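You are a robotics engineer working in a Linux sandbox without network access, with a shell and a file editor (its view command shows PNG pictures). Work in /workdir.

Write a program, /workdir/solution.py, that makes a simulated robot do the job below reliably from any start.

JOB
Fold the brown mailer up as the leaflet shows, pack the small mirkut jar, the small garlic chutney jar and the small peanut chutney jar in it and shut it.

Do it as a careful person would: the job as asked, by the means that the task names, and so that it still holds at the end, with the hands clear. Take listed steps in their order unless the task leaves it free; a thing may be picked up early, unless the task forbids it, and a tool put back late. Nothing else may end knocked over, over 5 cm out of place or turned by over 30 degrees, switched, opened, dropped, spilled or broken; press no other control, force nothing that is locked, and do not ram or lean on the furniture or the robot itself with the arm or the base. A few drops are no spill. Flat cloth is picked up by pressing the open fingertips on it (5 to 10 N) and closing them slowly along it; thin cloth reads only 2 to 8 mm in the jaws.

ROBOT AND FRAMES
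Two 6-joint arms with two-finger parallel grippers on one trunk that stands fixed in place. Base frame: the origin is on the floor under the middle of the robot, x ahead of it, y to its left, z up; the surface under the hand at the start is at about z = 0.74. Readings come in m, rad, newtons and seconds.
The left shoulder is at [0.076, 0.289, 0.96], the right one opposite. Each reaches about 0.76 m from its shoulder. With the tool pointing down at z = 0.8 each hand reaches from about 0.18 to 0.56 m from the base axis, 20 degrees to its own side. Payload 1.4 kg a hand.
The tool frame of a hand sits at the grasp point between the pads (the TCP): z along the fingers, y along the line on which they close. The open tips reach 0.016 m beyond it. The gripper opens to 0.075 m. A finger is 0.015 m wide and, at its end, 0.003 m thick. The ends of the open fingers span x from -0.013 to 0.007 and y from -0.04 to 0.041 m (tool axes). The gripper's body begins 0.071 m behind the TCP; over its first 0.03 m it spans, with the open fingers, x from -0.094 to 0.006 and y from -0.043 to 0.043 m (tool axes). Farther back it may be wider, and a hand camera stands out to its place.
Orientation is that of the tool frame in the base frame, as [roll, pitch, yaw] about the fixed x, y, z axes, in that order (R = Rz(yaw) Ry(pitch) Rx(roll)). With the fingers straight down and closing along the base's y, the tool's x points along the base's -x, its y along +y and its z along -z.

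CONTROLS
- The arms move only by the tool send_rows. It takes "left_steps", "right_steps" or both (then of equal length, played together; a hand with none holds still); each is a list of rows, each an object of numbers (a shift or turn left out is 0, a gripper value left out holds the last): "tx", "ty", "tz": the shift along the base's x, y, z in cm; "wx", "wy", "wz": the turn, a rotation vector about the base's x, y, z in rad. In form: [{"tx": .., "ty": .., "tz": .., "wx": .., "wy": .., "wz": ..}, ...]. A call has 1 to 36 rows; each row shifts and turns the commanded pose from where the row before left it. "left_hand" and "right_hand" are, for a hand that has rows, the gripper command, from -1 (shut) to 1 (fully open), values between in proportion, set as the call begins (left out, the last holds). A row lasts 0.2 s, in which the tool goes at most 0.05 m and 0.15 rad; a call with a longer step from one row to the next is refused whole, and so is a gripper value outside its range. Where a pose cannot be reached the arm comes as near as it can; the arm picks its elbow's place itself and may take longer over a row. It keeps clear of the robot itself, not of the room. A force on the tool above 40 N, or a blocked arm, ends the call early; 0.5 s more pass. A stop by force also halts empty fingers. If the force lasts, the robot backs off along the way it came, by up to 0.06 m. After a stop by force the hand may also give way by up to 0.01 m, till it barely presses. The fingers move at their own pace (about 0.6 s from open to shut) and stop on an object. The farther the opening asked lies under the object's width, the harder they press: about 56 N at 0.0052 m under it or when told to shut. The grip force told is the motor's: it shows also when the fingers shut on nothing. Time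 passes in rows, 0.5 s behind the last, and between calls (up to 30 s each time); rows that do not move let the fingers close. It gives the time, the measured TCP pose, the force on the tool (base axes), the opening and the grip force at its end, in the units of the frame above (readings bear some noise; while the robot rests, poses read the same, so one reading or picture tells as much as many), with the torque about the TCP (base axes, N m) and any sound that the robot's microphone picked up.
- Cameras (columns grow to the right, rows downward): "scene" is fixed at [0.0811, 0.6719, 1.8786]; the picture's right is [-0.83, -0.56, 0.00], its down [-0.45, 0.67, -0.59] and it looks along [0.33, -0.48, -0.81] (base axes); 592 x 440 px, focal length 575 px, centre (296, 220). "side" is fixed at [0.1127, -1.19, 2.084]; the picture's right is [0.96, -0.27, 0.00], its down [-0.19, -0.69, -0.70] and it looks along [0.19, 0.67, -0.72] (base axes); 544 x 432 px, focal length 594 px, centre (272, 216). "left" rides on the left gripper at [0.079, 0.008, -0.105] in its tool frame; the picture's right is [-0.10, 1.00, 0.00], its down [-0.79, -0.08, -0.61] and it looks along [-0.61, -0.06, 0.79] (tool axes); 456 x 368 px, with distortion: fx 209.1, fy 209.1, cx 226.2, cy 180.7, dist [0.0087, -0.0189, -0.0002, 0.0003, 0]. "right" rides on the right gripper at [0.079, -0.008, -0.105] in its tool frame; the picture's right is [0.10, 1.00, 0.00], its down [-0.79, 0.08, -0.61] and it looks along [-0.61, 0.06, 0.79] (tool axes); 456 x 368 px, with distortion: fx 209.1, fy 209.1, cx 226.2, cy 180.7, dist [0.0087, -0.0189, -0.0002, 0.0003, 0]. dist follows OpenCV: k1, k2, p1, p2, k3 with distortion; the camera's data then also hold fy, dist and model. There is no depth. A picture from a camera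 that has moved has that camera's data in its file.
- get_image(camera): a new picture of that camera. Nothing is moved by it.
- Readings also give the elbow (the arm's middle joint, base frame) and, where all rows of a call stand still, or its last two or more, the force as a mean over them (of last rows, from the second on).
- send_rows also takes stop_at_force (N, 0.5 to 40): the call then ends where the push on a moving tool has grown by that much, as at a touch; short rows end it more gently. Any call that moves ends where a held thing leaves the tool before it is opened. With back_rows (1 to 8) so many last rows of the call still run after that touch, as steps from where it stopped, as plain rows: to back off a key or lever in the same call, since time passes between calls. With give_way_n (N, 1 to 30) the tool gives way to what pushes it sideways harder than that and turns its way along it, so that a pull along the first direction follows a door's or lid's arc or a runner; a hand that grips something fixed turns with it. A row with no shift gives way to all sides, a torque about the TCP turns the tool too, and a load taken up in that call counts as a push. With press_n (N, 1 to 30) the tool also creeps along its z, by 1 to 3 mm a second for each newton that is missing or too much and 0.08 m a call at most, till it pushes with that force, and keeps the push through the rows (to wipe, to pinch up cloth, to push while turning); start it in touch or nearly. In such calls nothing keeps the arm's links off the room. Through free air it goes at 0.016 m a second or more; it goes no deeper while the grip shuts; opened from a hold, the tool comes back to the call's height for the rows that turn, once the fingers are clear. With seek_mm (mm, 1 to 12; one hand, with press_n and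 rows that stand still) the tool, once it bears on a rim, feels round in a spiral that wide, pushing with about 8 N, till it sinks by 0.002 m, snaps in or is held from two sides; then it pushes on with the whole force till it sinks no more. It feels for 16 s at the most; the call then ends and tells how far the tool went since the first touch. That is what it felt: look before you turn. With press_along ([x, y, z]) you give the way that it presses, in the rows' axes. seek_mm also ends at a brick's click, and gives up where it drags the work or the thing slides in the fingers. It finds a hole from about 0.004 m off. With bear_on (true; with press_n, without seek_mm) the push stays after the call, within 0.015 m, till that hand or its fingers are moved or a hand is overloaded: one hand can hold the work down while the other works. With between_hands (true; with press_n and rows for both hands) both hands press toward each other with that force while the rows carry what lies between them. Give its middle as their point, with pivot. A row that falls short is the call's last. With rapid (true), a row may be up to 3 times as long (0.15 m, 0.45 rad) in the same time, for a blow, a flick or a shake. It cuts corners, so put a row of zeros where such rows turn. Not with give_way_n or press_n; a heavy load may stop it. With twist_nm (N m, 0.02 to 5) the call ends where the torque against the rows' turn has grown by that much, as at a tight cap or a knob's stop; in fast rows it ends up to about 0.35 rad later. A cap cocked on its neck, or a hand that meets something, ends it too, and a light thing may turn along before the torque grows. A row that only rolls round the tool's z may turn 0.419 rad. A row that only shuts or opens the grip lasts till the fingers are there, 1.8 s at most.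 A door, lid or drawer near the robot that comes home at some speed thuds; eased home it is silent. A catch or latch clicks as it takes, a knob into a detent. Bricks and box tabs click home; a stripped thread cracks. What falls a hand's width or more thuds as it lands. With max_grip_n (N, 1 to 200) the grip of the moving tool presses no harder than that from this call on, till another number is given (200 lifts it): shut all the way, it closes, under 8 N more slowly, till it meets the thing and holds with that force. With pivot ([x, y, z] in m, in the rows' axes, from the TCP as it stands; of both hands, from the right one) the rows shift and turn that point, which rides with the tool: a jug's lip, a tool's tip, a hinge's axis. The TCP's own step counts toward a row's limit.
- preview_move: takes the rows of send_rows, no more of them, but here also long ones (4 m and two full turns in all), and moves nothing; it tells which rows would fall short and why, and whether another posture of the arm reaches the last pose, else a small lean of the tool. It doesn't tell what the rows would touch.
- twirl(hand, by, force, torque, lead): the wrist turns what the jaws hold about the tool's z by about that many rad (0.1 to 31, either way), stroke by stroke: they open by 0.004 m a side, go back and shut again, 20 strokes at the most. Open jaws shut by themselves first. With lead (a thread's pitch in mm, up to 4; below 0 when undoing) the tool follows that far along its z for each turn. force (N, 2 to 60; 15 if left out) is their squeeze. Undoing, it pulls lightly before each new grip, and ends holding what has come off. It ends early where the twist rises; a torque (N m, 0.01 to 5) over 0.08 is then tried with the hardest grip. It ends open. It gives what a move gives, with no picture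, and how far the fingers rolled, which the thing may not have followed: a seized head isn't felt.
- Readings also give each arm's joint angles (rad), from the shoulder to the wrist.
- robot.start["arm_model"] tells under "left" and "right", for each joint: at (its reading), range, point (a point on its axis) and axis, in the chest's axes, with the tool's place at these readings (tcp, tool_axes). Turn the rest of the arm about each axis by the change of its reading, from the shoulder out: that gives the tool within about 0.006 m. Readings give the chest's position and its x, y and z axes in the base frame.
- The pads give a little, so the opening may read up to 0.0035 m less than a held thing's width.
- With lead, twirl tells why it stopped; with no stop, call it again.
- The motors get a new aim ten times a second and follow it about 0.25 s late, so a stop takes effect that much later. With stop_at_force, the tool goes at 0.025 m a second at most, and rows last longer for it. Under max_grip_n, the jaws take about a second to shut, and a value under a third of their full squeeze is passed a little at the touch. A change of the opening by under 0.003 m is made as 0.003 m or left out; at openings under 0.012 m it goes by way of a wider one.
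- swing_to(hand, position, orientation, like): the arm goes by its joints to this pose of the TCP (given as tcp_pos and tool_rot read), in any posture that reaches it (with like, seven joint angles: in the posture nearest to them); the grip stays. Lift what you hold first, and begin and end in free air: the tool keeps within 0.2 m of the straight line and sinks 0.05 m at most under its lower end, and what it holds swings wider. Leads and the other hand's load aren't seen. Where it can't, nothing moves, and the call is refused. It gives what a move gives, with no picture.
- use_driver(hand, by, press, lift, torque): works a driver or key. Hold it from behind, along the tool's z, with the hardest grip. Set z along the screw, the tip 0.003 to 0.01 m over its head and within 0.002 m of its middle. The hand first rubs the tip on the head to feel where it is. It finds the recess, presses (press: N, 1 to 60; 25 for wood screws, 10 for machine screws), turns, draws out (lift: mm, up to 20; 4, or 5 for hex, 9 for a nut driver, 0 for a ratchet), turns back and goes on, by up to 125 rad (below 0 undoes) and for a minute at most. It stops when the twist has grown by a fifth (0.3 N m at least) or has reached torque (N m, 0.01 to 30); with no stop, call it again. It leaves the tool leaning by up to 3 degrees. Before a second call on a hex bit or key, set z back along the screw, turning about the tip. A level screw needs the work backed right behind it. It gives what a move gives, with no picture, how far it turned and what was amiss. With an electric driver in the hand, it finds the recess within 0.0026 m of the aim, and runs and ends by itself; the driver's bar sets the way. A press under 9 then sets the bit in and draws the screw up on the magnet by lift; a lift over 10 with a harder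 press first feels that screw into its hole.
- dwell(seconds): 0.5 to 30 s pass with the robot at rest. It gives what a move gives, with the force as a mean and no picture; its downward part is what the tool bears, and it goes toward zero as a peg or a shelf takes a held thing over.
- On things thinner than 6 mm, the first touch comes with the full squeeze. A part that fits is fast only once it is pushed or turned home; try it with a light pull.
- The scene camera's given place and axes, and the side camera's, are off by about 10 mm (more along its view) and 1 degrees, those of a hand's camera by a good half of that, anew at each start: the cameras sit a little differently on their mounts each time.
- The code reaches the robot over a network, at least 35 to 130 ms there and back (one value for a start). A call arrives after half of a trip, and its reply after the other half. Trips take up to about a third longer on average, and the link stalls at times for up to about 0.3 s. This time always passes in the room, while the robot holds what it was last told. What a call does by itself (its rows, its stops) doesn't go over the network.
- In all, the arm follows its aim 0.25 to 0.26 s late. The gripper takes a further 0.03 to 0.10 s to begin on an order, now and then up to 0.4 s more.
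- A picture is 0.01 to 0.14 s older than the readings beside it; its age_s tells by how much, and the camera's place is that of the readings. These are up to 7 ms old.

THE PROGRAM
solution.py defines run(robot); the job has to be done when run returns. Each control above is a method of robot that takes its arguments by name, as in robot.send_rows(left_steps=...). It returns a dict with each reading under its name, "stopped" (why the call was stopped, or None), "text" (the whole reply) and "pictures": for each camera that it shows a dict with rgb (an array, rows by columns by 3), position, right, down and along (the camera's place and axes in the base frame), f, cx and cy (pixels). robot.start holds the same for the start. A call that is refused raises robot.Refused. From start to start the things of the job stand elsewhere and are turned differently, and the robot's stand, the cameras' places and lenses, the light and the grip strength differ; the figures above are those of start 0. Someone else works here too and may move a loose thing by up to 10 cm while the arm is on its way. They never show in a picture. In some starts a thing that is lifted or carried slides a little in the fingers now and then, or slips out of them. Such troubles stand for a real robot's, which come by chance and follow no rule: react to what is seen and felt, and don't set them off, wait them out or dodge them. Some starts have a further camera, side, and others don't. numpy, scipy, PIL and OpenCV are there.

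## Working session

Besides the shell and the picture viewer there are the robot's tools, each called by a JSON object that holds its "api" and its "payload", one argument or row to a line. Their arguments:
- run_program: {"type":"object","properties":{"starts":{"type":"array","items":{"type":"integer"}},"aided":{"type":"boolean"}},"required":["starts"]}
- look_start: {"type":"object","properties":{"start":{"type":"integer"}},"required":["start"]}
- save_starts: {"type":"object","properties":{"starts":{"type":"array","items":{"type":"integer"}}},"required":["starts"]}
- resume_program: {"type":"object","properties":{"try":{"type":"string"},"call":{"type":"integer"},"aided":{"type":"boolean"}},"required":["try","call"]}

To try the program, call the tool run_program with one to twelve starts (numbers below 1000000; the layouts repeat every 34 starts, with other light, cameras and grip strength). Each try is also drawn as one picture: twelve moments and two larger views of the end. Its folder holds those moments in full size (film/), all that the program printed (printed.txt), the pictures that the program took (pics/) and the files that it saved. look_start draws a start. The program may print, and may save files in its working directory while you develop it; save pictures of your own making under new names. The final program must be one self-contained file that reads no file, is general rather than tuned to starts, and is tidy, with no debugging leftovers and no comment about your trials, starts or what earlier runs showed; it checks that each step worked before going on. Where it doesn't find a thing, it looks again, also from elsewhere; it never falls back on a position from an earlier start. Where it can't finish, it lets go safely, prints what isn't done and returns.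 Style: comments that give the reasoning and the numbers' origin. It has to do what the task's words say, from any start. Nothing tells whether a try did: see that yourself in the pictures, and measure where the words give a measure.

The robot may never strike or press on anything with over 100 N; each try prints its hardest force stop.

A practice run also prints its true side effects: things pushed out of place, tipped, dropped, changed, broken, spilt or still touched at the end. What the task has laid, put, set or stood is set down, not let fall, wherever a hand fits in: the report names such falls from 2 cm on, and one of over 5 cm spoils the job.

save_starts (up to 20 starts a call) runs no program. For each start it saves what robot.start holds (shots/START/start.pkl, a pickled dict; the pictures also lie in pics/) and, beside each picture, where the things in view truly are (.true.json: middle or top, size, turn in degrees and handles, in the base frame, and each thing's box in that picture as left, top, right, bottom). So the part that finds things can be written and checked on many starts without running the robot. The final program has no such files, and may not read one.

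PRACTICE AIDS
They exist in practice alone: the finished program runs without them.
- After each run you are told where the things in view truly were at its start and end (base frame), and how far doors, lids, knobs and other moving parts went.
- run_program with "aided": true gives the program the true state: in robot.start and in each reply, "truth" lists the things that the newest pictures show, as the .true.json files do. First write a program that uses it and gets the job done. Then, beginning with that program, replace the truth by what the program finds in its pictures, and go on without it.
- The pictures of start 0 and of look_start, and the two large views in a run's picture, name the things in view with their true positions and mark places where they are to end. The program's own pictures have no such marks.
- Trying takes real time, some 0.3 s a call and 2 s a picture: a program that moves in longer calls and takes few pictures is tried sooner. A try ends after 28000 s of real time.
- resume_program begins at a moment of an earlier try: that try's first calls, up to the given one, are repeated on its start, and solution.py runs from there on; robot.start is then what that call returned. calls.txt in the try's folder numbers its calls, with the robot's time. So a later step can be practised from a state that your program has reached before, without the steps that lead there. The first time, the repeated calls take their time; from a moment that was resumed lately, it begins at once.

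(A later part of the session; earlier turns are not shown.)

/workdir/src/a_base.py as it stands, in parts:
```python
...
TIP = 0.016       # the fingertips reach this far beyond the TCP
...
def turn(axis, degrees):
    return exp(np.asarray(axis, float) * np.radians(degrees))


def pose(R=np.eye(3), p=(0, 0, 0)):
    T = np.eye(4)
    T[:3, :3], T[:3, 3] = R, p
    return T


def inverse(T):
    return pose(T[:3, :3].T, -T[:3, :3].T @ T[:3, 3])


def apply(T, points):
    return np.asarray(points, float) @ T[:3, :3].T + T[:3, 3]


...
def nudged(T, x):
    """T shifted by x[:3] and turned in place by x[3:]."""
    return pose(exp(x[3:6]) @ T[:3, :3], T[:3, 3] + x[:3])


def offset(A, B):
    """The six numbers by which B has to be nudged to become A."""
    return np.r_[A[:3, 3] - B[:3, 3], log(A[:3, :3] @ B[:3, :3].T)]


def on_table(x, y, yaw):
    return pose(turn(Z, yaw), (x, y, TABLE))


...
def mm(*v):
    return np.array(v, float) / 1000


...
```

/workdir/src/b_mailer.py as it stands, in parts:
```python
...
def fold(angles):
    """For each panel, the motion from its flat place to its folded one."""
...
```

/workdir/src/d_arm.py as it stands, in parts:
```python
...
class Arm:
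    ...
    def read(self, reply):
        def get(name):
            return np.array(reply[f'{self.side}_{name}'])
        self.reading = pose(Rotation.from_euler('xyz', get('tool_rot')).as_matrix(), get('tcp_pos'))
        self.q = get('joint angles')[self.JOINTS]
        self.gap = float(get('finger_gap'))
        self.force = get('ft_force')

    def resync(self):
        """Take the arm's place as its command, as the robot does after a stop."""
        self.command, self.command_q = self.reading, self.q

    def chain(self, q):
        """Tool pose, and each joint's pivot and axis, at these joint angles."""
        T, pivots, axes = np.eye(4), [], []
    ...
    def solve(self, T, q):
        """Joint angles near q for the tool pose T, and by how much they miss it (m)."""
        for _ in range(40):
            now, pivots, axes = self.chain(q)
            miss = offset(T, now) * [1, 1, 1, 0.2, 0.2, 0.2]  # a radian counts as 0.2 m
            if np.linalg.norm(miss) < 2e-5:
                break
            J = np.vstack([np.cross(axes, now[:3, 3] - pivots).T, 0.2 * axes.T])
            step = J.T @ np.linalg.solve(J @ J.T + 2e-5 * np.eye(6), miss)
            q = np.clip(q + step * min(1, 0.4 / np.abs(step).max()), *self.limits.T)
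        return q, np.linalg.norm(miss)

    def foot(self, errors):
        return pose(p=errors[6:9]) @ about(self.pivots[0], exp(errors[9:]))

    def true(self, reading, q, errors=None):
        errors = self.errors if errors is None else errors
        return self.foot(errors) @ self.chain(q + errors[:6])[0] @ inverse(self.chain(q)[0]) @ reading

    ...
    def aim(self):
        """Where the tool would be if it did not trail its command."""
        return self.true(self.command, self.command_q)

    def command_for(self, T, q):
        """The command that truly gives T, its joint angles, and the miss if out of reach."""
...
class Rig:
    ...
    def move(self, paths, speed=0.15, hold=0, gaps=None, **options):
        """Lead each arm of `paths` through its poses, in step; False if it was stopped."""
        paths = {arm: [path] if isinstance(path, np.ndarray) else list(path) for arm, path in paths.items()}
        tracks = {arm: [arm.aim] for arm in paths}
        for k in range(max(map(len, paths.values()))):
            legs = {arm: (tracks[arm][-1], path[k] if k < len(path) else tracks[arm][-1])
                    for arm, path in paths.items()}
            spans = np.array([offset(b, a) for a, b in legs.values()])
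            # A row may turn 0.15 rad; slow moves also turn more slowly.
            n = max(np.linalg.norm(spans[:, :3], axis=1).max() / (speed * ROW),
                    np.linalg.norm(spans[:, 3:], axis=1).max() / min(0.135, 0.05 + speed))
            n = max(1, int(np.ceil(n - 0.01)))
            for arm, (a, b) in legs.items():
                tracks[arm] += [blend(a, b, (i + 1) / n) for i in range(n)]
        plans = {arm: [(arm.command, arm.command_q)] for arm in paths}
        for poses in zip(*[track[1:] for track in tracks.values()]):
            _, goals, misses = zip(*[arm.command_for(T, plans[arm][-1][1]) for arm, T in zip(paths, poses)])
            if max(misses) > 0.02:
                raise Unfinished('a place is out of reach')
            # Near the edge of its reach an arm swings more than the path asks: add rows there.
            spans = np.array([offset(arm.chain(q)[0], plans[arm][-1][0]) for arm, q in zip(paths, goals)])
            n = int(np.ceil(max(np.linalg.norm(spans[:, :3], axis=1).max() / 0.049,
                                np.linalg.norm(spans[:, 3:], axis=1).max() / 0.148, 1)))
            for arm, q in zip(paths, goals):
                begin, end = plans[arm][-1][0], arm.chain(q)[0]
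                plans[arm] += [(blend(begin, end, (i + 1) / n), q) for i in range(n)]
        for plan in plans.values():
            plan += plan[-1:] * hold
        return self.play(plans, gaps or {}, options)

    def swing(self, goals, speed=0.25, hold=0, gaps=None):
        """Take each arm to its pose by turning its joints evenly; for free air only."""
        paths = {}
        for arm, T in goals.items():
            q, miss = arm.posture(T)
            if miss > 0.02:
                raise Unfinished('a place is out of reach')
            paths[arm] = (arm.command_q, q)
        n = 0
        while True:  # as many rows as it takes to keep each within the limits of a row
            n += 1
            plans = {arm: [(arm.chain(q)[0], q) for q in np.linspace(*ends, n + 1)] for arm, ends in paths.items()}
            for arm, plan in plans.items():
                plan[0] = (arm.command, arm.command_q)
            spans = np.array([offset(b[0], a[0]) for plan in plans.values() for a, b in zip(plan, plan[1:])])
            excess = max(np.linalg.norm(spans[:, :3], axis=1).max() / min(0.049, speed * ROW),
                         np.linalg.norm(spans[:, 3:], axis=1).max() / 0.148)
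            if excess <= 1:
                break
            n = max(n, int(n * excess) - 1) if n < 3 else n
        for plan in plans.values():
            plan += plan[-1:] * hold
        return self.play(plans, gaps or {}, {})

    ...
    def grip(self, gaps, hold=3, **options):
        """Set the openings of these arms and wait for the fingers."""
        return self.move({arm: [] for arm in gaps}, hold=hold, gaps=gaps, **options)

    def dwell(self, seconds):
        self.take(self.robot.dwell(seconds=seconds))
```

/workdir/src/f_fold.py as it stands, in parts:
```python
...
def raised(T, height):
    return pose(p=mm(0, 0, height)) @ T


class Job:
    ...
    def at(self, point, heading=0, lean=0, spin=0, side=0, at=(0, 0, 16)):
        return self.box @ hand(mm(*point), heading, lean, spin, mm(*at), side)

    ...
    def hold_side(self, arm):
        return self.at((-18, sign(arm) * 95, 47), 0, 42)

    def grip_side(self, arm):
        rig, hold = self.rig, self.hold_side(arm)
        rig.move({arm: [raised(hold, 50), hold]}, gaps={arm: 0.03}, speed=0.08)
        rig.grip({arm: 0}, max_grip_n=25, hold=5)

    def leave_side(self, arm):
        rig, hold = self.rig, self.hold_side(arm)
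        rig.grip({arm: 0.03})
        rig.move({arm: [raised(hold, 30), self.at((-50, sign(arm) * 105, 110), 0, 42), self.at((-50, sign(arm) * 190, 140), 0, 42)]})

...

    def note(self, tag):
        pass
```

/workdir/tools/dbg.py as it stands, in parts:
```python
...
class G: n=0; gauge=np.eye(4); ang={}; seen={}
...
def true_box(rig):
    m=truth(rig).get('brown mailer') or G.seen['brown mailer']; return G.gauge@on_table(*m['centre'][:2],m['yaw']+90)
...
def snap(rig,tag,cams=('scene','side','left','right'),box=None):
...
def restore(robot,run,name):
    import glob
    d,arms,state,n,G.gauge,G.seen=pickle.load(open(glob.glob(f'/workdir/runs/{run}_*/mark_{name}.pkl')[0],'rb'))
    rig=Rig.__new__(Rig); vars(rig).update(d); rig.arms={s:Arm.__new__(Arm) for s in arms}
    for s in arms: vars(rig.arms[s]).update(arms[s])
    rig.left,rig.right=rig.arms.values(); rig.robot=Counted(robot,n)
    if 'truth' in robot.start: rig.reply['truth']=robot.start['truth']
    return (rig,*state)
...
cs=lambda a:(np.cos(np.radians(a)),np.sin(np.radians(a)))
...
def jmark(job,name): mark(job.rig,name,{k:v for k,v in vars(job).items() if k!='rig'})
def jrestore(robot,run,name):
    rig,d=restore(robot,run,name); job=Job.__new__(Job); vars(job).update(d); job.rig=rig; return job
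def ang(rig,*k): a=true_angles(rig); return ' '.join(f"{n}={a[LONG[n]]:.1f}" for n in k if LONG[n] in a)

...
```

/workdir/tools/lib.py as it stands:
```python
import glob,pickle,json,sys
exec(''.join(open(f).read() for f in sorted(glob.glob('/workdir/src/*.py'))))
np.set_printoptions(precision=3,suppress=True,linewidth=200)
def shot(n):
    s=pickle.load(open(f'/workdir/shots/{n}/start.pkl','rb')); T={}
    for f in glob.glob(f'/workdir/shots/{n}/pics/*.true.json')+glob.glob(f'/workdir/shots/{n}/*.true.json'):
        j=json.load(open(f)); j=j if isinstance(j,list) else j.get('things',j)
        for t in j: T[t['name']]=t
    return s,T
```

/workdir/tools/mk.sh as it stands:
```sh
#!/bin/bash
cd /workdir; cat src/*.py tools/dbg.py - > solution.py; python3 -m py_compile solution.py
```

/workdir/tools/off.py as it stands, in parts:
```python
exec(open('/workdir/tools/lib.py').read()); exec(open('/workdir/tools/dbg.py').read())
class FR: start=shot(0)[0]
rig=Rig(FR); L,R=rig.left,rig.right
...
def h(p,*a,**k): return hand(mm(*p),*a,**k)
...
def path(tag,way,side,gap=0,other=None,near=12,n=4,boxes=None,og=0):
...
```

```bash
cd /workdir
cat > /tmp/a.py <<'E'
import pickle,numpy as np
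np.set_printoptions(precision=2,suppress=True,linewidth=200)
log=pickle.load(open('runs/054_start0/log.pkl','rb')); last={}
for s,qc,q,F,M in log:
    d=qc-last.get(s,qc); last[s]=qc
    print(s[0],'lag',np.degrees(qc-q),'mv',np.degrees(d).round(0),'F',F)
E
python3 /tmp/a.py | head -70; python3 tools/sheet.py 054 scene,side,right all 3 460
```

```text
r lag [ 0.39  1.3  -4.24  2.94  2.23  0.1 ] mv [0. 0. 0. 0. 0. 0.] F [4.1 4.1 1.2]
l lag [ 0.22  0.05 -1.14 -0.01 -0.29  0.01] mv [0. 0. 0. 0. 0. 0.] F [-7.  -4.  -3.8]
r lag [ 0.69  1.67 -4.04  2.31  2.36 -0.03] mv [-18.  22. -19. -10.  -1.  -3.] F [4.5 2.4 0.8]
r lag [ 0.81  0.97 -3.45  2.59  2.3   0.08] mv [  0.   8.   8. -16.   0.   0.] F [0.4 1.  0.6]
r lag [ 0.75  0.74 -3.28  2.31  2.42  0.19] mv [0. 0. 0. 0. 0. 0.] F [0.3 0.3 1.4]
r lag [ 0.69  0.23 -4.51  2.38  2.48  0.21] mv [-0. -7. -7. 15. -0. -0.] F [ 0.1  0.4 -1.7]
r lag [-0.35  0.41 -2.82  0.08  1.07 -0.33] mv [ 32.  11. -22.  14. -13. -39.] F [ -8.9 -12.1  -3.7]
r lag [ 0.08 -0.27 -0.35 -1.27  1.32 -0.16] mv [  1.   7.   9. -16.   0.   1.] F [-1.6 -4.   1.7]
r lag [ 0.14 -0.27 -0.35 -1.15  1.15 -0.04] mv [0. 0. 0. 0. 0. 0.] F [ 1.   0.4 -0.2]
r lag [-0.71 -0.68 -0.69 -0.68  0.25 -0.33] mv [-20. -38.  43.   2.  -7. -20.] F [ 3.9  3.5 -0.8]
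r lag [ 0.59  2.41 -5.72  3.18  2.8   0.75] mv [-21.  23. -36.  10.  21.  59.] F [-6.5 -1.6 -0.4]
r lag [ 0.69  1.39 -3.92  2.23  2.84  0.72] mv [  0.   7.   9. -16.   0.   0.] F [-1.2 -0.2  0.6]
r lag [ 0.69  1.39 -4.04  2.51  2.32  0.32] mv [0. 0. 0. 0. 0. 0.] F [-2.6  0.   1.5]
r lag [ 0.83  1.15 -6.3   3.29  2.4   0.35] mv [-0. -7. -8. 15. -0. -0.] F [ 0.2  0.4 -1.7]
r lag [-0.16 -0.04 -1.76 -0.29  1.4  -0.33] mv [ 39.   1.  -4.   4. -10. -40.] F [-6.1 -8.7 -1.2]
r lag [-0.03 -0.13 -0.26 -1.77  1.34 -0.28] mv [  1.   8.   8. -16.   0.   1.] F [ 0.  -0.9  2.2]
r lag [-0.03 -0.13 -0.14 -1.42  1.11 -0.28] mv [0. 0. 0. 0. 0. 0.] F [ 0.1 -0.4  0.9]
r lag [ 0.03 -0.87 -0.3  -0.91  1.13 -0.24] mv [-15. -32.  31.   5.  -5. -15.] F [ 3.4  2.5 -0.1]
r lag [ 0.31  1.62 -4.42  2.57  2.42  0.22] mv [-34.  23. -36.   8.  15.  55.] F [-10.7  -1.7  -1.4]
r lag [ 0.72  1.28 -3.41  2.02  2.45  0.35] mv [  0.   7.   9. -16.   0.   0.] F [ 0.  -0.4  1.4]
r lag [ 0.78  1.28 -3.93  2.59  2.34  0.46] mv [0. 0. 0. 0. 0. 0.] F [2.1 0.7 0.5]
r lag [ 0.83  0.36 -4.37  2.17  2.43  0.4 ] mv [-0. -7. -8. 15. -0. -0.] F [ 0.4  0.3 -2.3]
r lag [ 0.18  0.33 -2.22 -0.16  1.47 -0.09] mv [ 44. -10.  14.  -2. -11. -42.] F [-7.4 -7.4 -1.4]
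r lag [-0.01 -0.05 -0.94 -0.8   1.2  -0.26] mv [  1.  10.   7. -17.   0.   1.] F [-0.9 -2.9  1.3]
r lag [-0.07 -0.17 -0.42 -0.92  1.03 -0.26] mv [0. 0. 0. 0. 0. 0.] F [-0.8 -1.8  1.5]
r lag [-0.3  -0.73 -1.08 -0.36  1.02 -0.61] mv [-10. -25.  17.  11.  -3. -10.] F [2.9 3.2 0.1]
l lag [ 0.46 -0.22  0.34 -1.44  1.19  0.23] mv [ 46. -16.  59. -83.  14.  29.] F [ 3.5 -2.2 -0.3]
r lag [ 0.57 -0.95 -0.81 -0.12  2.41  1.02] mv [-24.  -1.  29. -70. -23.  33.] F [1.4 1.  2.4]
l lag [ 0.09  0.18  0.03 -1.13  0.81 -0.03] mv [  0.  12.   5. -17.   0.   0.] F [ 1.  -0.5  2.7]
l lag [ 0.09 -0.05 -0.2  -0.84  0.81 -0.15] mv [0. 0. 0. 0. 0. 0.] F [-1.1  0.9  0.5]
r lag [ 0.9  -0.48 -1.36  1.01  2.49  0.38] mv [  9.   8. -12.   1.   8.   6.] F [ 0.2 -0.9  3.3]
r lag [ 0.33 -0.49 -1.3  -0.84  2.13  0.37] mv [  7.   5. -10.  11. -14. -10.] F [-3.1 -2.6  0.1]
r lag [ 0.47 -1.02 -0.89 -1.46  2.34  0.92] mv [ 2. -2.  3. -3.  2.  2.] F [-0.5 -1.6  1.9]
r lag [ 0.24 -1.02 -1.01 -0.94  2.11  0.69] mv [0. 0. 0. 0. 0. 0.] F [ 1.4  0.4 -3.3]
r lag [ 0.24 -0.91 -1.23 -0.65  1.42  0.69] mv [0. 0. 0. 0. 0. 0.] F [2.5 0.6 0.2]
r lag [ 0.36 -1.02 -1.01 -0.77  1.31  1.03] mv [0. 0. 0. 0. 0. 0.] F [-2.8 -3.1  1.7]
r lag [ 0.53 -1.02 -1.12 -0.37  1.02  1.21] mv [0. 0. 0. 0. 0. 0.] F [0.3 0.2 1.2]
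r lag [ 0.65 -1.02 -1.12 -0.88  2.34  2.41] mv [0. 0. 0. 0. 0. 0.] F [ 1.7 -1.4  0. ]
r lag [-0.01 -1.1  -0.94  0.4   2.19  0.67] mv [-3. -6. 11. -7.  4.  3.] F [ 3.7  2.2 -0.8]
r lag [ 1.02  0.63 -3.28  2.28  2.91  0.43] mv [  9. -32.  16.  26.  43.  24.] F [-0.2 -1.7 -2.8]
l lag [ 0.09 -0.11 -0.2  -1.13  0.13  0.77] mv [0. 0. 0. 0. 0. 0.] F [0.2 1.1 0.4]
l lag [-0.19  0.06 -0.22 -1.01 -0.22 -0.06] mv [-24. -33.  -1.  32. -15. -18.] F [ 1.8 -1.  -0.9]
r lag [-0.3   1.55 -4.77  5.13  1.62  0.65] mv [ 20.  33. -35.  27.  29.  47.] F [-2.5 -8.4  1.1]
l lag [ 0.09  0.45 -0.53 -1.52 -1.39  1.61] mv [-23.  53. -41.  11. -63. -68.] F [-2.2 -4.6  1.9]
r lag [-0.24  1.17 -4.02  5.16  1.27  0.26] mv [  0.   6.   4. -10.   0.   0.] F [-0.7  0.   1.9]
r lag [-0.35  1.   -3.9   5.16  0.87  0.38] mv [0. 0. 0. 0. 0. 0.] F [0.7 1.6 1.3]
l lag [ 0.38 -0.38  0.47 -2.37 -0.32  2.23] mv [ 12.  -2.   6. -24.   5.  22.] F [ 1.6  2.  -0.5]
l lag [-0.    0.79 -1.26 -1.14 -2.08  0.33] mv [  9.   3.  -8.  30.  -6. -27.] F [-2.6 -0.5 -0.2]
l lag [-0.03  0.38 -1.25 -0.82 -1.46  0.55] mv [ 1. -3.  5. -4.  0.  2.] F [-7.3 -2.6  0.2]
l lag [-0.14  0.38 -1.25 -1.05 -1.46  0.78] mv [0. 0. 0. 0. 0. 0.] F [-6.  -1.1  0.9]
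l lag [-0.14  0.38 -0.84 -0.37 -1.98  1.07] mv [0. 0. 0. 0. 0. 0.] F [-0.6 -0.7  0.1]
l lag [-0.14  0.38 -0.84 -0.14 -2.09  1.24] mv [0. 0. 0. 0. 0. 0.] F [ 1.9  2.5 -0.2]
l lag [-0.14  0.38 -0.84 -0.14 -2.09  1.24] mv [0. 0. 0. 0. 0. 0.] F [1.8 2.5 0. ]
l lag [-0.14  0.38 -0.84 -0.14 -2.09  1.24] mv [0. 0. 0. 0. 0. 0.] F [ 1.7  1.4 -0.5]
l lag [-0.14  0.38 -0.84 -0.14 -2.09  1.24] mv [0. 0. 0. 0. 0. 0.] F [ 0.5  1.9 -0.5]
l lag [-0.14  0.38 -0.84 -0.14 -2.09  1.24] mv [0. 0. 0. 0. 0. 0.] F [ 0.3  1.8 -0.4]
l lag [-0.14  0.38 -0.96 -0.14 -2.09  1.24] mv [0. 0. 0. 0. 0. 0.] F [1.8 2.1 0. ]
l lag [-0.14  0.38 -0.96 -0.14 -2.09  1.24] mv [0. 0. 0. 0. 0. 0.] F [-0.1  2.2  0. ]
l lag [-0.14  0.38 -0.96 -0.14 -2.09  1.24] mv [0. 0. 0. 0. 0. 0.] F [0.7 1.8 0.6]
l lag [-0.41  0.09  0.28 -1.77 -1.15  1.25] mv [-7. -3.  6. -5.  0.  3.] F [ 5.6  3.5 -1.2]
l lag [ 0.57  0.35 -0.37 -0.65 -0.15  1.41] mv [-10. -34.  23.  -8.  28.  31.] F [4.  4.2 0.5]
```

View /workdir/v/s.png

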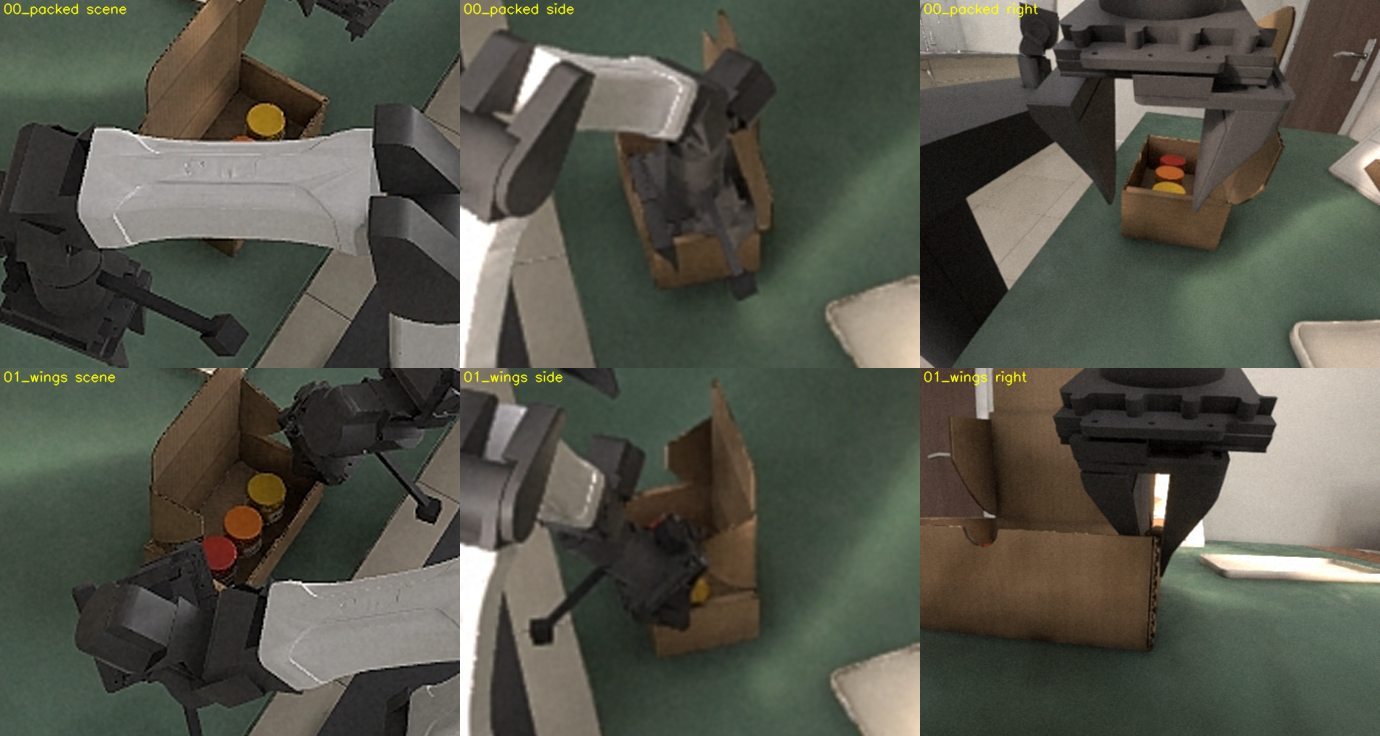

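```bash
cd /workdir; python3 - <<'E'
s=open('src/d_arm.py').read()
s=s.replace('''        self.command, self.command_q = self.reading, self.q

''','''        self.command, self.command_q = self.reading, self.q
        self.trim = np.zeros(6)

''')
s=s.replace('''        """Where the tool would be if it did not trail its command."""
        return self.true(self.command, self.command_q)
''','''        """Where the tool is meant to be."""
        return nudged(self.true(self.command, self.command_q), -self.trim)
''')
s=s.replace("arm.command_for(T, plans[arm][-1][1]) for arm, T in zip(paths, poses)])","arm.command_for(nudged(T, arm.trim), plans[arm][-1][1])\n                                     for arm, T in zip(paths, poses)])")
s=s.replace("""            paths[arm] = (arm.command_q, q)
""","""            paths[arm], arm.trim = (arm.command_q, q), np.zeros(6)
""")
s=s.replace('''    def dwell(self, seconds):''','''    def settle(self, *arms):
        """Make up for the lag of these arms, now and in the moves that follow; in free air only."""
        self.move({arm: [] for arm in arms}, hold=1)
        aims = {arm: arm.aim for arm in arms}
        for arm in arms:
            arm.trim = arm.trim + offset(aims[arm], arm.tool)
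        self.move(aims, speed=0.06, hold=1)

    def dwell(self, seconds):''')
open('src/d_arm.py','w').write(s)
s=open('tools/dbg.py').read()
s=s.replace("    rig.left,rig.right=rig.arms.values(); rig.robot=Counted","    for a in rig.arms.values(): a.trim=getattr(a,'trim',np.zeros(6))\n    rig.left,rig.right=rig.arms.values(); rig.robot=Counted")
open('tools/dbg.py','w').write(s)
E
cat > /tmp/a.py <<'E'
exec(open('tools/off.py').read())
BOX=dict(F=89,B=90,rfe=90,lfe=90,rbe=90,lbe=90,rO=90,rT=90,rI=90,lO=90,lT=90,lI=90,rW=95,lW=95)
BX=[on_table(*b) for b in((.40,.12,0),(.43,.12,0),(.37,.12,0),(.40,.16,0))]
hold=h((-18,-95,47),0,42)
def tuck(a,tw,y=10,out=14):
    R0=np.column_stack([Y,-Z,-X])
    g=pose(R0@turn(Y,tw))@pose(p=-TIP*Z); g[:3,3]+=mm(234+out,y,1.5)
    return fold({'back':90,'tuck':a})['tuck']@g
print(tuck(0,25), h((0,0,0),0,0,-90,-25))
for tw in (25,35,45):
    path(f'tw{tw}',[(tuck(a,tw),dict(BOX,T=a)) for a in (0,30,60,90,105)],'l',.003,hold,boxes=BX,og=.01,near=15)
def vee(lid,tk,lean,gap=40,side=-22,y=15):
    c,s=cs(lid); corner=np.array([56.5-110.5*s,68.5+110.5*c]); n1=np.array([c,s]); c2,s2=cs(lid+tk); n2=np.array([c2,s2])
    u=np.array(cs(lean))*gap/2
    p=corner+np.linalg.solve([n1,n2],[1.5-n1@u,1.5+n2@u])
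    return h((p[0],y,p[1]),0,lean,-90,side)
way=[(vee(l,t,k),dict(BOX,L=l,T=t)) for l,t,k in((0,115,0),(20,115,0),(40,115,8),(55,115,20),(65,112,28))]
for T,_ in way: print(apply(T,[mm(0,20,16),mm(0,-20,16)]).ravel()*1e3)
path('vee',way,'l',.04,boxes=BX,near=15)
E
python3 /tmp/a.py
```

```text
Traceback (most recent call last):
  File "/tmp/a.py", line 9, in <module>
    print(tuck(0,25), h((0,0,0),0,0,-90,-25))
                      ~^^^^^^^^^^^^^^^^^^^^^
  File "<string>", line 17, in h
  File "<string>", line 471, in hand
ValueError: matmul: Input operand 1 does not have enough dimensions (has 0, gufunc core with signature (n?,k),(k,m?)->(n?,m?) requires 1)
```

```bash
cd /workdir; sed -i 's/h((0,0,0),0,0,-90,-25)/h((0,0,0),0,0,-90,side=25)/; s/0,lean,-90,side)/0,lean,-90,side=side)/' /tmp/a.py; python3 /tmp/a.py
```

```text
[[ 0.   1.  -0.   0.1]
 [ 0.9  0.   0.4  0. ]
 [ 0.4 -0.  -0.9  0.2]
 [ 0.   0.   0.   1. ]] [[-0.   1.   0.   0. ]
 [ 0.9  0.   0.4 -0. ]
 [ 0.4  0.  -0.9  0. ]
 [ 0.   0.   0.   1. ]]
tw25: MISS201 j4=1@0.25 hands0 | MISS577 j3=1@0.5 hands0 | MISS251 j4=1@0.0 DECK3 hands0 | MISS230 j4=1@0.0 hands0 | low 96
     body-T:8@0.25(0.0-4)  fing-L:10@4(0.0-4)  fing-T:1@0.25(0.0-4)  body-rW:1@3.5(2.5-4)  fing-rW:1@3.0(2.5-4)
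tw35: MISS328 j3=1@0.75 hands0 | MISS331 j3=1@0.75 hands0 | MISS390 j4=1@0.0 DECK-52 hands0 | MISS219 j4=1@0.0 hands0 | low 103
     body-T:2@0.0(0.0-4)  fing-L:10@0.25(0.0-4)  fing-T:1@0.25(0.0-4)  arm-base:14@0.75(0.75-0.75)  arm-F:1@2.0(0.75-3.0)  arm-rfe:1@1.5(0.75-3.0)  arm-rbe:2@0.75(0.75-1.25)  arm-rO:1@1.25(0.75-3.0)  arm-rT:1@1.75(0.75-2.5)  arm-rI:2@1.0(0.75-2.5)  fing-rW:0@4(1.75-4)  body-rW:1@2.75(2.0-4)
tw45: MISS290 j3=1@0.5 hands0 | MISS295 j3=1@1.25 hands0 | MISS419 j3=1@0.25 hands0 | MISS358 j4=1@0.25 hands0 | low 110
     body-T:2@0.0(0.0-4)  fing-L:0@4(0.0-4)  fing-T:1@0.25(0.0-4)  fing-rW:0@2.0(0.0-4)  body-rW:1@2.5(1.75-4)
[ 58.   15.  162.7  18.   15.  162.7]
[ 30.   15.  145.7 -10.   15.  145.7]
[  8.9  15.  127.6 -30.7  15.  122. ]
[ -3.8  15.  112.5 -41.4  15.   98.9]
[-11.5  15.  101.9 -46.8  15.   83.1]
vee: j4=27@0.0 | j4=23@0.0 | j3=27@4 | j4=26@0.0 | low 139
     fing-L:1@1.0(0.0-4)  fing-T:0@0.75(0.0-4)
```

```bash
cd /workdir; sed -i 's/R0@turn(Y,tw)/R0@turn(Y,-tw)/; s/^print(tuck.*//' /tmp/a.py; python3 /tmp/a.py
```

```text
tw25: MISS385 j3=1@3.5 DECK4 hands2 | MISS347 j3=1@4 DECK14 hands1 | MISS621 j3=1@3.25 DECK-18 hands0 | MISS486 j3=1@3.25 DECK-8 hands0 | low 87
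     fing-L:9@4(0.0-4)  fing-T:1@0.25(0.0-4)
tw35: MISS391 j3=1@3.5 DECK6 hands1 | MISS345 j3=1@3.75 DECK15 hands1 | MISS679 j2=1@4 DECK-42 hands1 | MISS462 j3=1@3.25 DECK-5 hands0 | low 90
     fing-L:8@3.75(0.0-4)  fing-T:1@0.25(0.0-4)
tw45: MISS361 j3=1@3.5 DECK11 hands2 | MISS325 j3=1@4 DECK19 hands5 | MISS543 j3=1@3.0 DECK-13 hands2 | MISS383 j3=1@3.25 DECK6 hands1 | low 94
     body-T:10@0.25(0.0-4)  fing-L:7@4(0.0-4)  fing-T:1@0.25(0.0-4)  body-lW:5@4(3.0-4)  fing-lW:10@4(3.0-4)
[ 58.   15.  162.7  18.   15.  162.7]
[ 30.   15.  145.7 -10.   15.  145.7]
[  8.9  15.  127.6 -30.7  15.  122. ]
[ -3.8  15.  112.5 -41.4  15.   98.9]
[-11.5  15.  101.9 -46.8  15.   83.1]
vee: j4=27@0.0 | j4=23@0.0 | j3=27@4 | j4=26@0.0 | low 139
     fing-L:1@1.0(0.0-4)  fing-T:0@0.75(0.0-4)
```

```bash
cd /workdir; cat > /tmp/a.py <<'E'
exec(open('tools/off.py').read())
BOX=dict(F=89,B=90,rfe=90,lfe=90,rbe=90,lbe=90,rO=90,rT=90,rI=90,lO=90,lT=90,lI=90,rW=95,lW=95)
BX=[on_table(*b) for b in((.40,.12,0),(.43,.12,0),(.37,.12,0),(.40,.16,0))]
for s,sd in((-1,'r'),(1,'l')):
  hold=h((-18,-s*95,47),0,42)
  def tuck(a,tw,y=10,out=14):
    R0=np.column_stack([s*Y,-s*Z,-X])
    g=pose(R0@turn(Y,-tw))@pose(p=-TIP*Z); g[:3,3]+=mm(234+out,s*y,1.5)
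    return fold({'back':90,'tuck':a})['tuck']@g
  for tw in (25,35,45):
   for top in (80,95,110):
    path(f'{sd} tw{tw} {top}',[(tuck(a,tw),dict(BOX,T=a)) for a in (0,30,60,top)],sd,.003,hold,boxes=BX,og=.01,near=15)
E
python3 /tmp/a.py
```

```text
r tw25 80: MISS482 j3=1@0.5 DECK-13 hands0 | MISS497 j3=1@0.5 DECK-1 hands2 | MISS468 j3=1@0.25 DECK-20 hands1 | MISS57 j4=16@0.0 hands7 | low 150
     fing-L:10@0.25(0.0-3)  fing-T:1@0.25(0.0-3)  arm-base:1@0.75(0.5-2.75)  arm-F:1@1.0(0.5-3)  arm-L:13@0.5(0.5-0.5)  arm-T:1@0.5(0.5-0.75)  arm-rfe:2@0.75(0.5-1.25)  arm-rbe:4@0.5(0.5-0.5)  arm-rO:1@0.5(0.5-1.25)  arm-rT:3@0.75(0.5-1.25)  arm-rI:1@0.5(0.5-1.25)  arm-rW:2@0.75(0.5-0.75)
r tw25 95: MISS518 j3=1@0.5 DECK-13 hands1 | MISS529 j3=1@0.5 DECK-5 hands2 | MISS508 j3=1@0.25 DECK-24 hands2 | MISS57 j4=13@3 hands7 | low 121
     fing-L:9@2.5(0.0-3)  fing-T:1@0.25(0.0-3)  arm-base:1@0.75(0.5-2.25)  arm-F:1@1.0(0.5-2.5)  arm-L:13@0.5(0.5-0.5)  arm-T:1@0.5(0.5-0.75)  arm-rfe:2@0.75(0.5-1.25)  arm-rbe:4@0.5(0.5-0.5)  arm-rO:1@0.5(0.5-1.25)  arm-rT:3@0.75(0.5-1.25)  arm-rI:1@0.5(0.5-1.25)  arm-rW:2@0.75(0.5-0.75)
r tw25 110: MISS578 j3=1@0.5 DECK-13 hands1 | MISS583 j3=1@0.5 DECK-7 hands2 | MISS572 j3=1@0.25 DECK-25 hands2 | MISS57 j4=1@3 hands7 | low 68
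     fing-L:8@2.5(0.0-3)  fing-T:1@0.25(0.0-3)  arm-base:1@0.75(0.5-2.25)  arm-F:1@1.0(0.5-2.25)  arm-L:13@0.5(0.5-0.5)  arm-T:1@0.5(0.5-0.75)  arm-rfe:2@0.75(0.5-1.25)  arm-rbe:4@0.5(0.5-0.5)  arm-rO:1@0.5(0.5-1.25)  arm-rT:3@0.75(0.5-1.25)  arm-rI:1@0.5(0.5-1.25)  arm-rW:2@0.75(0.5-0.75)
r tw35 80: MISS3 j4=16@0.0 hands18 | MISS26 j3=13@0.25 hands19 | j4=27@3 hands15 | MISS27 j3=1@0.0 hands24 | low 149
     fing-L:9@0.25(0.0-3)  fing-T:1@0.25(0.0-3)
r tw35 95: MISS3 j4=4@3 hands18 | MISS26 j4=7@3 hands19 | MISS1 j4=1@3 DECK24 hands15 | MISS27 j3=1@0.0 hands24 | low 121
     fing-L:8@2.5(0.0-3)  fing-T:1@0.25(0.0-3)
r tw35 110: MISS99 j4=1@2.75 hands18 | MISS74 j4=1@3 hands19 | MISS123 j4=1@2.75 DECK15 hands15 | MISS54 j4=1@3 hands24 | low 72
     fing-L:7@2.5(0.0-3)  fing-T:1@0.25(0.0-3)  body-T:15@2.5(2.5-2.5)
r tw45 80: j4=24@3 hands37 | j4=26@3 hands39 | j4=21@3 hands34 | j4=29@3 hands45 | low 147
     body-T:10@0.25(0.0-3)  fing-L:8@0.25(0.0-3)  fing-T:1@0.25(0.0-3)
r tw45 95: j4=2@3 hands37 | j4=5@3 hands39 | MISS12 j4=1@3 hands34 | j4=8@3 hands45 | low 121
     body-T:9@2.5(0.0-3)  fing-L:7@2.5(0.0-3)  fing-T:1@0.25(0.0-3)  fing-rW:12@3(2.75-3)  body-rW:12@3(3-3)
r tw45 110: MISS100 j4=1@2.75 hands37 | MISS73 j4=1@3 hands39 | MISS127 j4=1@2.75 DECK23 hands34 | MISS54 j4=1@3 hands45 | low 78
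     body-T:8@2.5(0.0-3)  fing-L:6@2.5(0.0-3)  fing-T:1@0.25(0.0-3)  body-rW:3@3(2.5-3)  fing-rW:10@3(2.5-3)
l tw25 80: j4=8@3 hands2 | j4=11@3 hands1 | j4=5@3 hands1 | j4=5@3 hands0 | low 151
     fing-L:10@0.25(0.0-3)  fing-T:1@0.25(0.0-3)
l tw25 95: MISS220 j4=1@2.75 hands2 | MISS164 j4=1@2.75 hands2 | MISS244 j3=1@3 DECK24 hands1 | MISS245 j3=1@3 hands0 | low 120
     fing-L:9@2.5(0.0-3)  fing-T:1@0.25(0.0-3)
l tw25 110: MISS643 j3=1@2.75 DECK-21 hands2 | MISS427 j3=1@3 DECK1 hands2 | MISS647 j3=1@2.75 DECK-25 hands1 | MISS671 j2=1@3 DECK-42 hands0 | low 69
     fing-L:8@2.5(0.0-3)  fing-T:1@0.25(0.0-3)
l tw35 80: j4=5@3 hands2 | j4=9@3 hands1 | MISS3 j4=1@3 hands1 | j4=3@3 hands0 | low 149
     fing-L:9@0.25(0.0-3)  fing-T:1@0.25(0.0-3)
l tw35 95: MISS234 j3=1@3 hands2 | MISS176 j4=1@2.75 hands1 | MISS257 j3=1@3 DECK24 hands0 | MISS246 j3=1@3 hands0 | low 120
     fing-L:8@2.5(0.0-3)  fing-T:1@0.25(0.0-3)
l tw35 110: MISS679 j3=1@2.75 DECK-20 hands1 | MISS420 j3=1@3 DECK3 hands2 | MISS674 j2=1@3 DECK-21 hands1 | MISS630 j2=1@3 DECK-119 hands0 | low 73
     fing-L:7@2.5(0.0-3)  fing-T:1@0.25(0.0-3)  body-T:15@2.5(2.5-2.5)
l tw45 80: j4=4@3 hands3 | j4=8@3 hands5 | MISS13 j4=1@3 hands2 | j4=4@3 hands1 | low 148
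     body-T:10@0.25(0.0-3)  fing-L:8@0.25(0.0-3)  fing-T:1@0.25(0.0-3)
l tw45 95: MISS226 j4=1@2.75 hands4 | MISS160 j4=1@2.75 hands5 | MISS250 j3=1@3 hands2 | MISS231 j3=1@3 hands1 | low 120
     body-T:9@2.5(0.0-3)  fing-L:7@2.5(0.0-3)  fing-T:1@0.25(0.0-3)  fing-lW:12@3(2.75-3)  body-lW:12@3(3-3)
l tw45 110: MISS467 j3=1@2.75 DECK-5 hands2 | MISS386 j3=1@3 DECK10 hands5 | MISS627 j2=1@3 DECK-113 hands3 | MISS585 j3=1@2.75 DECK-17 hands3 | low 79
     body-T:8@2.5(0.0-3)  fing-L:6@2.5(0.0-3)  fing-T:1@0.25(0.0-3)  body-lW:4@3(2.5-3)  fing-lW:10@3(2.5-3)
```

```bash
cd /workdir; python3 - <<'E'
s=open('src/d_arm.py').read()
old=s[s.index("        for _ in range(40):\n            now, pivots"):s.index("    def foot(self")]
new='''        best, damping = None, 2e-5
        for _ in range(40):
            now, pivots, axes = self.chain(q)
            miss = offset(T, now) * [1, 1, 1, 0.2, 0.2, 0.2]  # a radian counts as 0.2 m
            if best is None or np.linalg.norm(miss) < np.linalg.norm(best[1]):
                best = (q, miss, np.vstack([np.cross(axes, now[:3, 3] - pivots).T, 0.2 * axes.T]))
                damping = max(2e-5, damping / 3)
            else:
                damping *= 8
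            q, miss, J = best
            if np.linalg.norm(miss) < 2e-5 or damping > 1:
                break
            # A joint that would run on into its limit takes no part in the step.
            pull = J.T @ miss
            J = J * ~((q <= self.limits[:, 0]) & (pull < 0) | (q >= self.limits[:, 1]) & (pull > 0))
            step = J.T @ np.linalg.solve(J @ J.T + damping * np.eye(6), miss)
            q = np.clip(q + step * min(1, 0.4 / (np.abs(step).max() + 1e-9)), *self.limits.T)
        return best[0], np.linalg.norm(best[1])

'''
open('src/d_arm.py','w').write(s.replace(old,new))
s=open('src/f_fold.py').read()
s=s.replace("""    def note(self, tag):
        pass
""","""    def fold_tuck(self):
        rig, right = self.rig, self.rig.right

        def tuck(angle, back=0):
            grasp = pose(np.column_stack([-Y, Z, -X]) @ turn(Y, -45), mm(250, -5, 1.5)) @ pose(p=mm(0, 0, -16 - back))
            return self.box @ fold({'back': 90, 'tuck': angle})['tuck'] @ grasp
        rig.swing({right: raised(tuck(0, 60), 40)}, gaps={right: 0.04})
        rig.move({right: tuck(0, 60)})
        rig.settle(right)
        rig.move({right: tuck(0)}, speed=0.08)
        rig.grip({right: 0}, max_grip_n=40, hold=6)
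        self.note('tuck gripped', right)
        rig.move({right: [tuck(a) for a in (30, 60, 88)]}, speed=0.08, hold=15)
        self.note('twisted', right)
        rig.move({right: tuck(48)}, speed=0.08)
        rig.grip({right: 0.03})
        rig.move({right: tuck(48, 85)})
        self.note('tuck')

    def vee(self, lid, tuck, lean, gap=40, side=38):
        corner = np.array([56.5 - 110.5 * cs(lid)[1], 68.5 + 110.5 * cs(lid)[0]])
        normals, half = np.array([cs(lid), cs(lid + tuck)]), np.array(cs(lean)) * gap / 2
        x, z = corner + np.linalg.solve(normals, 1.5 + normals @ half * [-1, 1])
        return self.at((x, 0, z), 0, lean, 90, side)

    def note(self, tag):
        pass
""")
open('src/f_fold.py','w').write(s)
E
python3 /tmp/a.py | grep -v '^  ' | head -9
tools/mk.sh <<'E'
def run(robot):
    job=jrestore(robot,'054','wings'); rig=job.rig; L,R=rig.left,rig.right
    job.leave_side(R); job.locate()
    rig.swing({L:raised(job.hold_side(L),50)}); rig.settle(L); job.grip_side(L); job.locate()
    job.fold_tuck(); snap(rig,'tuck'); jmark(job,'tuck'); job.locate()
    def n(t): print(f"[{rig.reply['t']:.0f}]",t,ang(rig,'L','T','rW','lW'),'box',(inverse(job.box)@true_box(rig))[:2,3]*1e3,'tilt',G.seen['brown mailer']['tilt'],'lag',offset(R.aim,R.tool)[:3]*1e3,'F',R.force)
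    def over(a,clear=2,d=42):
        c,s=cs(a); return job.at((56.5-d*s+clear*c,0,179+d*c+clear*s),0,8,90,38,(0,30,16))
    rig.move({R:[raised(R.aim,40),over(40,35)]},gaps={R:.06}); rig.settle(R)
    for a in (50,75,100,120):
        rig.move({R:over(a)},speed=.06,hold=1); n(f'over{a}')
    rig.move({R:job.vee(0,120,4)},gaps={R:.04},speed=.03,hold=2); n('vee'); snap(rig,'vee')
    job.leave_side(L); n('left'); jmark(job,'vee')
    for a in ((15,120,4),(30,120,6),(45,120,12),(57,120,20),(68,115,28)):
        rig.move({R:job.vee(*a)},speed=.05,hold=1); n(f'vee{a[0]}')
        if a[0] in(45,68): snap(rig,f'v{a[0]}')
    def lid(a,r=85,lean=30):
        c,s=cs(a); return job.at((56.5-r*s+1.5*c,0,68.5+r*c+1.5*s),0,lean,90,30,(0,-37,16))
    rig.move({R:lid(70,76)},gaps={R:.075},speed=.03); n('70')
    for a in(80,90,98,106):
        rig.move({R:lid(a,76,25)},speed=.04,hold=2); n(f'lid{a}')
    snap(rig,'pressed')
    rig.move({R:[lid(88,76,25),raised(lid(88,76,25),90)]},speed=.06,hold=5); n('released'); snap(rig,'end')
E
```

```text
r tw25 80: MISS127 j3=1@0.5 hands0 | MISS121 j3=1@0.75 hands2 | MISS132 j3=1@0.25 hands1 | MISS105 j3=1@0.75 hands7 | low 150
r tw25 95: MISS148 j3=1@0.5 hands1 | MISS130 j3=1@0.75 DECK-4 hands2 | MISS151 j3=1@0.25 hands2 | MISS113 j3=1@0.75 DECK-10 hands4 | low 121
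r tw25 110: MISS134 j3=1@0.5 DECK-9 hands1 | MISS128 j3=1@0.75 DECK-5 hands2 | MISS170 j3=1@0.25 hands2 | MISS111 j3=1@0.75 DECK-13 hands7 | low 68
r tw35 80: MISS152 j3=1@0.25 hands18 | MISS144 j3=1@0.5 hands19 | j4=27@3 hands15 | MISS129 j3=1@0.5 hands24 | low 149
r tw35 95: MISS161 j3=1@0.25 DECK-13 hands5 | MISS154 j3=1@0.5 DECK-2 hands6 | j4=1@3 DECK24 hands15 | MISS137 j3=1@0.5 DECK-12 hands8 | low 121
r tw35 110: MISS159 j3=1@0.25 DECK-13 hands5 | MISS151 j3=1@0.5 DECK-0 hands9 | MISS42 j4=1@2.75 hands15 | MISS135 j3=1@0.5 DECK-12 hands13 | low 72
r tw45 80: j4=24@3 hands37 | j4=26@3 hands39 | j4=21@3 hands34 | j4=29@3 hands45 | low 147
r tw45 95: j4=2@3 hands37 | j4=5@3 hands39 | MISS4 j4=1@3 hands34 | j4=8@3 hands45 | low 121
r tw45 110: MISS35 j4=1@2.75 hands37 | MISS28 j4=1@3 hands39 | MISS41 j4=1@2.75 hands34 | MISS22 j4=1@3 hands45 | low 78
```

{"api": "resume_program", "payload": {
  "try": "054_start0",
  "call": 186,
  "aided": true
}}

```text
start 0: the program ran to its end; ended at 509 s after 62 calls; force stops 0; side effects: none; picture: runs/055_start0/film.png
truly, at the start (base frame, m): brown mailer middle [0.384, 0.118, 0.741], turned -84.0 degrees; small mirkut jar middle [0.551, -0.104, 0.766], turned -152.0 degrees; brown mailer inside top [0.388, 0.118, 0.743], turned -84.0 degrees; small garlic chutney jar middle [0.563, -0.185, 0.766], turned -152.0 degrees; small peanut chutney jar middle [0.575, -0.266, 0.766], turned -152.0 degrees; brown mailer front wall middle [0.295, 0.108, 0.741], turned to 0.0 degrees (shut 90.0, open 0.0); brown mailer right front ear middle [0.309, -0.011, 0.741], turned to -0.0 degrees (shut 90.0, open 0.0); brown mailer right outer wall middle [0.398, -0.014, 0.741], turned to -0.0 degrees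 (shut 90.0, open 0.0); brown mailer left front ear middle [0.283, 0.228, 0.741], turned to -0.0 degrees (shut 90.0, open 0.0); brown mailer right wall top middle [0.402, -0.05, 0.741], turned to 0.0 degrees (shut 90.0, open 0.0); brown mailer back wall middle [0.474, 0.127, 0.741], turned to -0.0 degrees (shut 90.0, open 0.0); brown mailer left outer wall middle [0.37, 0.249, 0.741], turned to -0.0 degrees (shut 90.0, open 0.0); brown mailer right back ear middle [0.485, 0.008, 0.741], turned to 0.0 degrees (shut 90.0, open 0.0); rice tin middle [0.365, -0.585, 0.762], turned -90.0 degrees; brown mailer right inner wall middle [0.406, -0.086, 0.741], turned to 0.0 degrees (shut 90.0, open 0.0); brown mailer left wall top middle [0.366, 0.286, 0.741], turned to 0.0 degrees (shut 90.0, open 0.0)
truly, at the end (base frame, m): brown mailer middle [0.379, 0.13, 0.741], turned -89.0 degrees; small mirkut jar middle [0.373, 0.182, 0.765], turned -85.0 degrees; brown mailer inside top [0.383, 0.13, 0.743], turned -89.0 degrees; small garlic chutney jar middle [0.37, 0.132, 0.765], turned -75.0 degrees; small peanut chutney jar middle [0.372, 0.08, 0.765], turned -66.0 degrees; brown mailer tuck flap middle [0.317, 0.129, 0.867], turned to 49.4 degrees (shut 90.0, open 0.0); brown mailer lid middle [0.391, 0.13, 0.841], turned to 52.2 degrees (shut 90.0, open 0.0); brown mailer right lid wing middle [0.377, 0.044, 0.821], turned to 93.4 degrees (shut 90.0, open 0.0); brown mailer front wall middle [0.323, 0.129, 0.775], turned to 90.5 degrees (shut 90.0, open 0.0); brown mailer left lid wing middle [0.374, 0.217, 0.821], turned to 89.0 degrees (shut 90.0, open 0.0); brown mailer right wall top middle [0.381, 0.034, 0.809], turned to 80.2 degrees (shut 90.0, open 0.0); brown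 mailer left wall top middle [0.378, 0.225, 0.808], turned to 92.1 degrees (shut 90.0, open 0.0); brown mailer left front ear middle [0.347, 0.224, 0.773], turned to 89.5 degrees (shut 90.0, open 0.0); brown mailer left outer wall middle [0.378, 0.228, 0.775], turned to 89.6 degrees (shut 90.0, open 0.0); brown mailer right inner wall middle [0.381, 0.038, 0.777], turned to 99.1 degrees (shut 90.0, open 0.0); brown mailer right outer wall middle [0.381, 0.031, 0.775], turned to 89.7 degrees (shut 90.0, open 0.0)
truly, parts that move: brown mailer front wall turns from 90 (shut) to 0 (open) degrees: 0 at the start, 0 to 90.5 on the way, 90.5 at the end; brown mailer right front ear turns from 90 (shut) to 0 (open) degrees: -0 at the start, -0 to 89.5 on the way, 89.5 at the end; brown mailer right outer wall turns from 90 (shut) to 0 (open) degrees: -0 at the start, -0 to 89.7 on the way, 89.7 at the end; brown mailer left front ear turns from 90 (shut) to 0 (open) degrees: -0 at the start, -0 to 90 on the way, 89.5 at the end; brown mailer right wall top turns from 90 (shut) to 0 (open) degrees: 0 at the start, 0 to 81.6 on the way, 80.2 at the end; brown mailer back wall turns from 90 (shut) to 0 (open) degrees: -0 at the start, -0 to 91.1 on the way, 91.1 at the end; brown mailer left outer wall turns from 90 (shut) to 0 (open) degrees: -0 at the start, -0 to 90.4 on the way, 89.6 at the end; brown mailer right back ear turns from 90 (shut) to 0 (open) degrees: 0 at the start, 0 to 0 on the way, 0 at the end
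[464] tuck gripped: (370,118,0) y1 t0 F=89 B=90 rfe~90 lfe=90 rbe~90 lbe~90 rO~90 rT=80 rI~99 lO=90 lT=92 lI=88 rW=94 lW=88
    r tip[ 57.7  -6.8 202.5] lag[-1.1  2.  -7.3][-0.8  0.6 -0.2] F[-1.  -1.4  0.1] g2.4
[471] twisted: (372,124,1) y2 t0 F=89 B=89 rfe~90 lfe=90 rbe~90 lbe~90 rO~90 rT=80 rI~99 lO=90 lT=93 lI=88 rW=94 lW=88 T=89
    r tip[ 40.3  -5.5 183.3] lag[ 0.3  0.4 -3.7][-0.1 -0.   0.5] F[-1.3 -2.8  1.3] g2.4
[475] tuck: (372,124,1) y2 t0 F=89 B=89 rfe~90 lfe=90 rbe~90 lbe~90 rO~90 rT=80 rI~99 lO=90 lT=93 lI=88 rW=94 lW=88 T=49
== tuck call 207
[482] over50 L=1.9 T=51.4 rW=93.5 lW=88.4 box [0. 0.] tilt 0 lag [-1.8 -0.3 -1.8] F [2.4 0.7 1.1]
[483] over75 L=5.2 T=55.2 rW=93.5 lW=88.4 box [0. 0.] tilt 0 lag [-5.3 -1.6 -8.3] F [2.9 2.  2.3]
[484] over100 L=10.0 T=57.6 rW=93.5 lW=88.4 box [0. 0.] tilt 0 lag [ -9.1  -4.2 -14.6] F [4.  1.6 2.4]
[485] over120 L=11.7 T=55.3 rW=93.5 lW=88.3 box [0. 0.] tilt 0 lag [ -9.2  -7.4 -24.6] F [1.6 1.3 4.6]
[487] vee L=11.9 T=53.2 rW=93.5 lW=88.1 box [0. 0.] tilt 0 lag [-12.3  -6.8 -25.2] F [6.6 5.7 6. ]
[490] left L=12.1 T=42.1 rW=93.5 lW=88.1 box [0. 0.] tilt 0 lag [-11.8  -7.7 -25. ] F [1.  1.3 4.6]
== vee call 221
[492] vee15 L=24.1 T=44.1 rW=93.5 lW=88.1 box [0. 0.] tilt 0 lag [-12.9  -8.6 -26.4] F [1.6 0.4 4.8]
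[493] vee30 L=45.6 T=44.1 rW=93.5 lW=88.2 box [0. 0.] tilt 0 lag [  0.7  -7.8 -16.9] F [ 1.3 -0.1  5.5]
[495] vee45 L=62.4 T=44.1 rW=93.5 lW=88.6 box [0. 0.] tilt 0 lag [  5.3  -6.5 -10.1] F [1.7 1.6 2.7]
[496] vee57 L=75.6 T=44.1 rW=93.5 lW=88.8 box [0. 0.] tilt 0 lag [ 7.6 -6.1 -4.9] F [-1.   1.8  1.9]
[497] vee68 L=83.9 T=44.1 rW=93.5 lW=89.0 box [0. 0.] tilt 0 lag [ 4.5 -5.9 -6.4] F [ 0.4  0.2 -2.5]
[499] 70 L=82.6 T=46.9 rW=93.5 lW=89.0 box [ 1. -0.] tilt 0 lag [-2.2 -2.3 -7.9] F [-1.3 -3.9  1. ]
[501] lid80 L=81.0 T=49.9 rW=93.5 lW=89.0 box [ 1. -0.] tilt 0 lag [-0.6 -2.6 -7.6] F [-0.2 -0.3  1.5]
[502] lid90 L=83.3 T=53.6 rW=93.5 lW=89.0 box [ 1. -0.] tilt 0 lag [ -1.9  -2.5 -10.1] F [-1.1 -0.3  2.2]
[503] lid98 L=85.6 T=52.3 rW=93.5 lW=89.0 box [ 2.  -0.1] tilt 0 lag [ -2.8  -4.5 -16.4] F [-3.  -3.7  5.3]
[505] lid106 L=85.7 T=54.0 rW=93.4 lW=89.0 box [7.2 5.8] tilt 0 lag [ -6.1 -10.8 -25.5] F [-2.2 -2.2  5.7]
[509] released L=52.2 T=49.4 rW=93.4 lW=89.0 box [7.2 5.8] tilt 0 lag [0.2 2.  2.7] F [ 0.1  0.9 -1.9]
```

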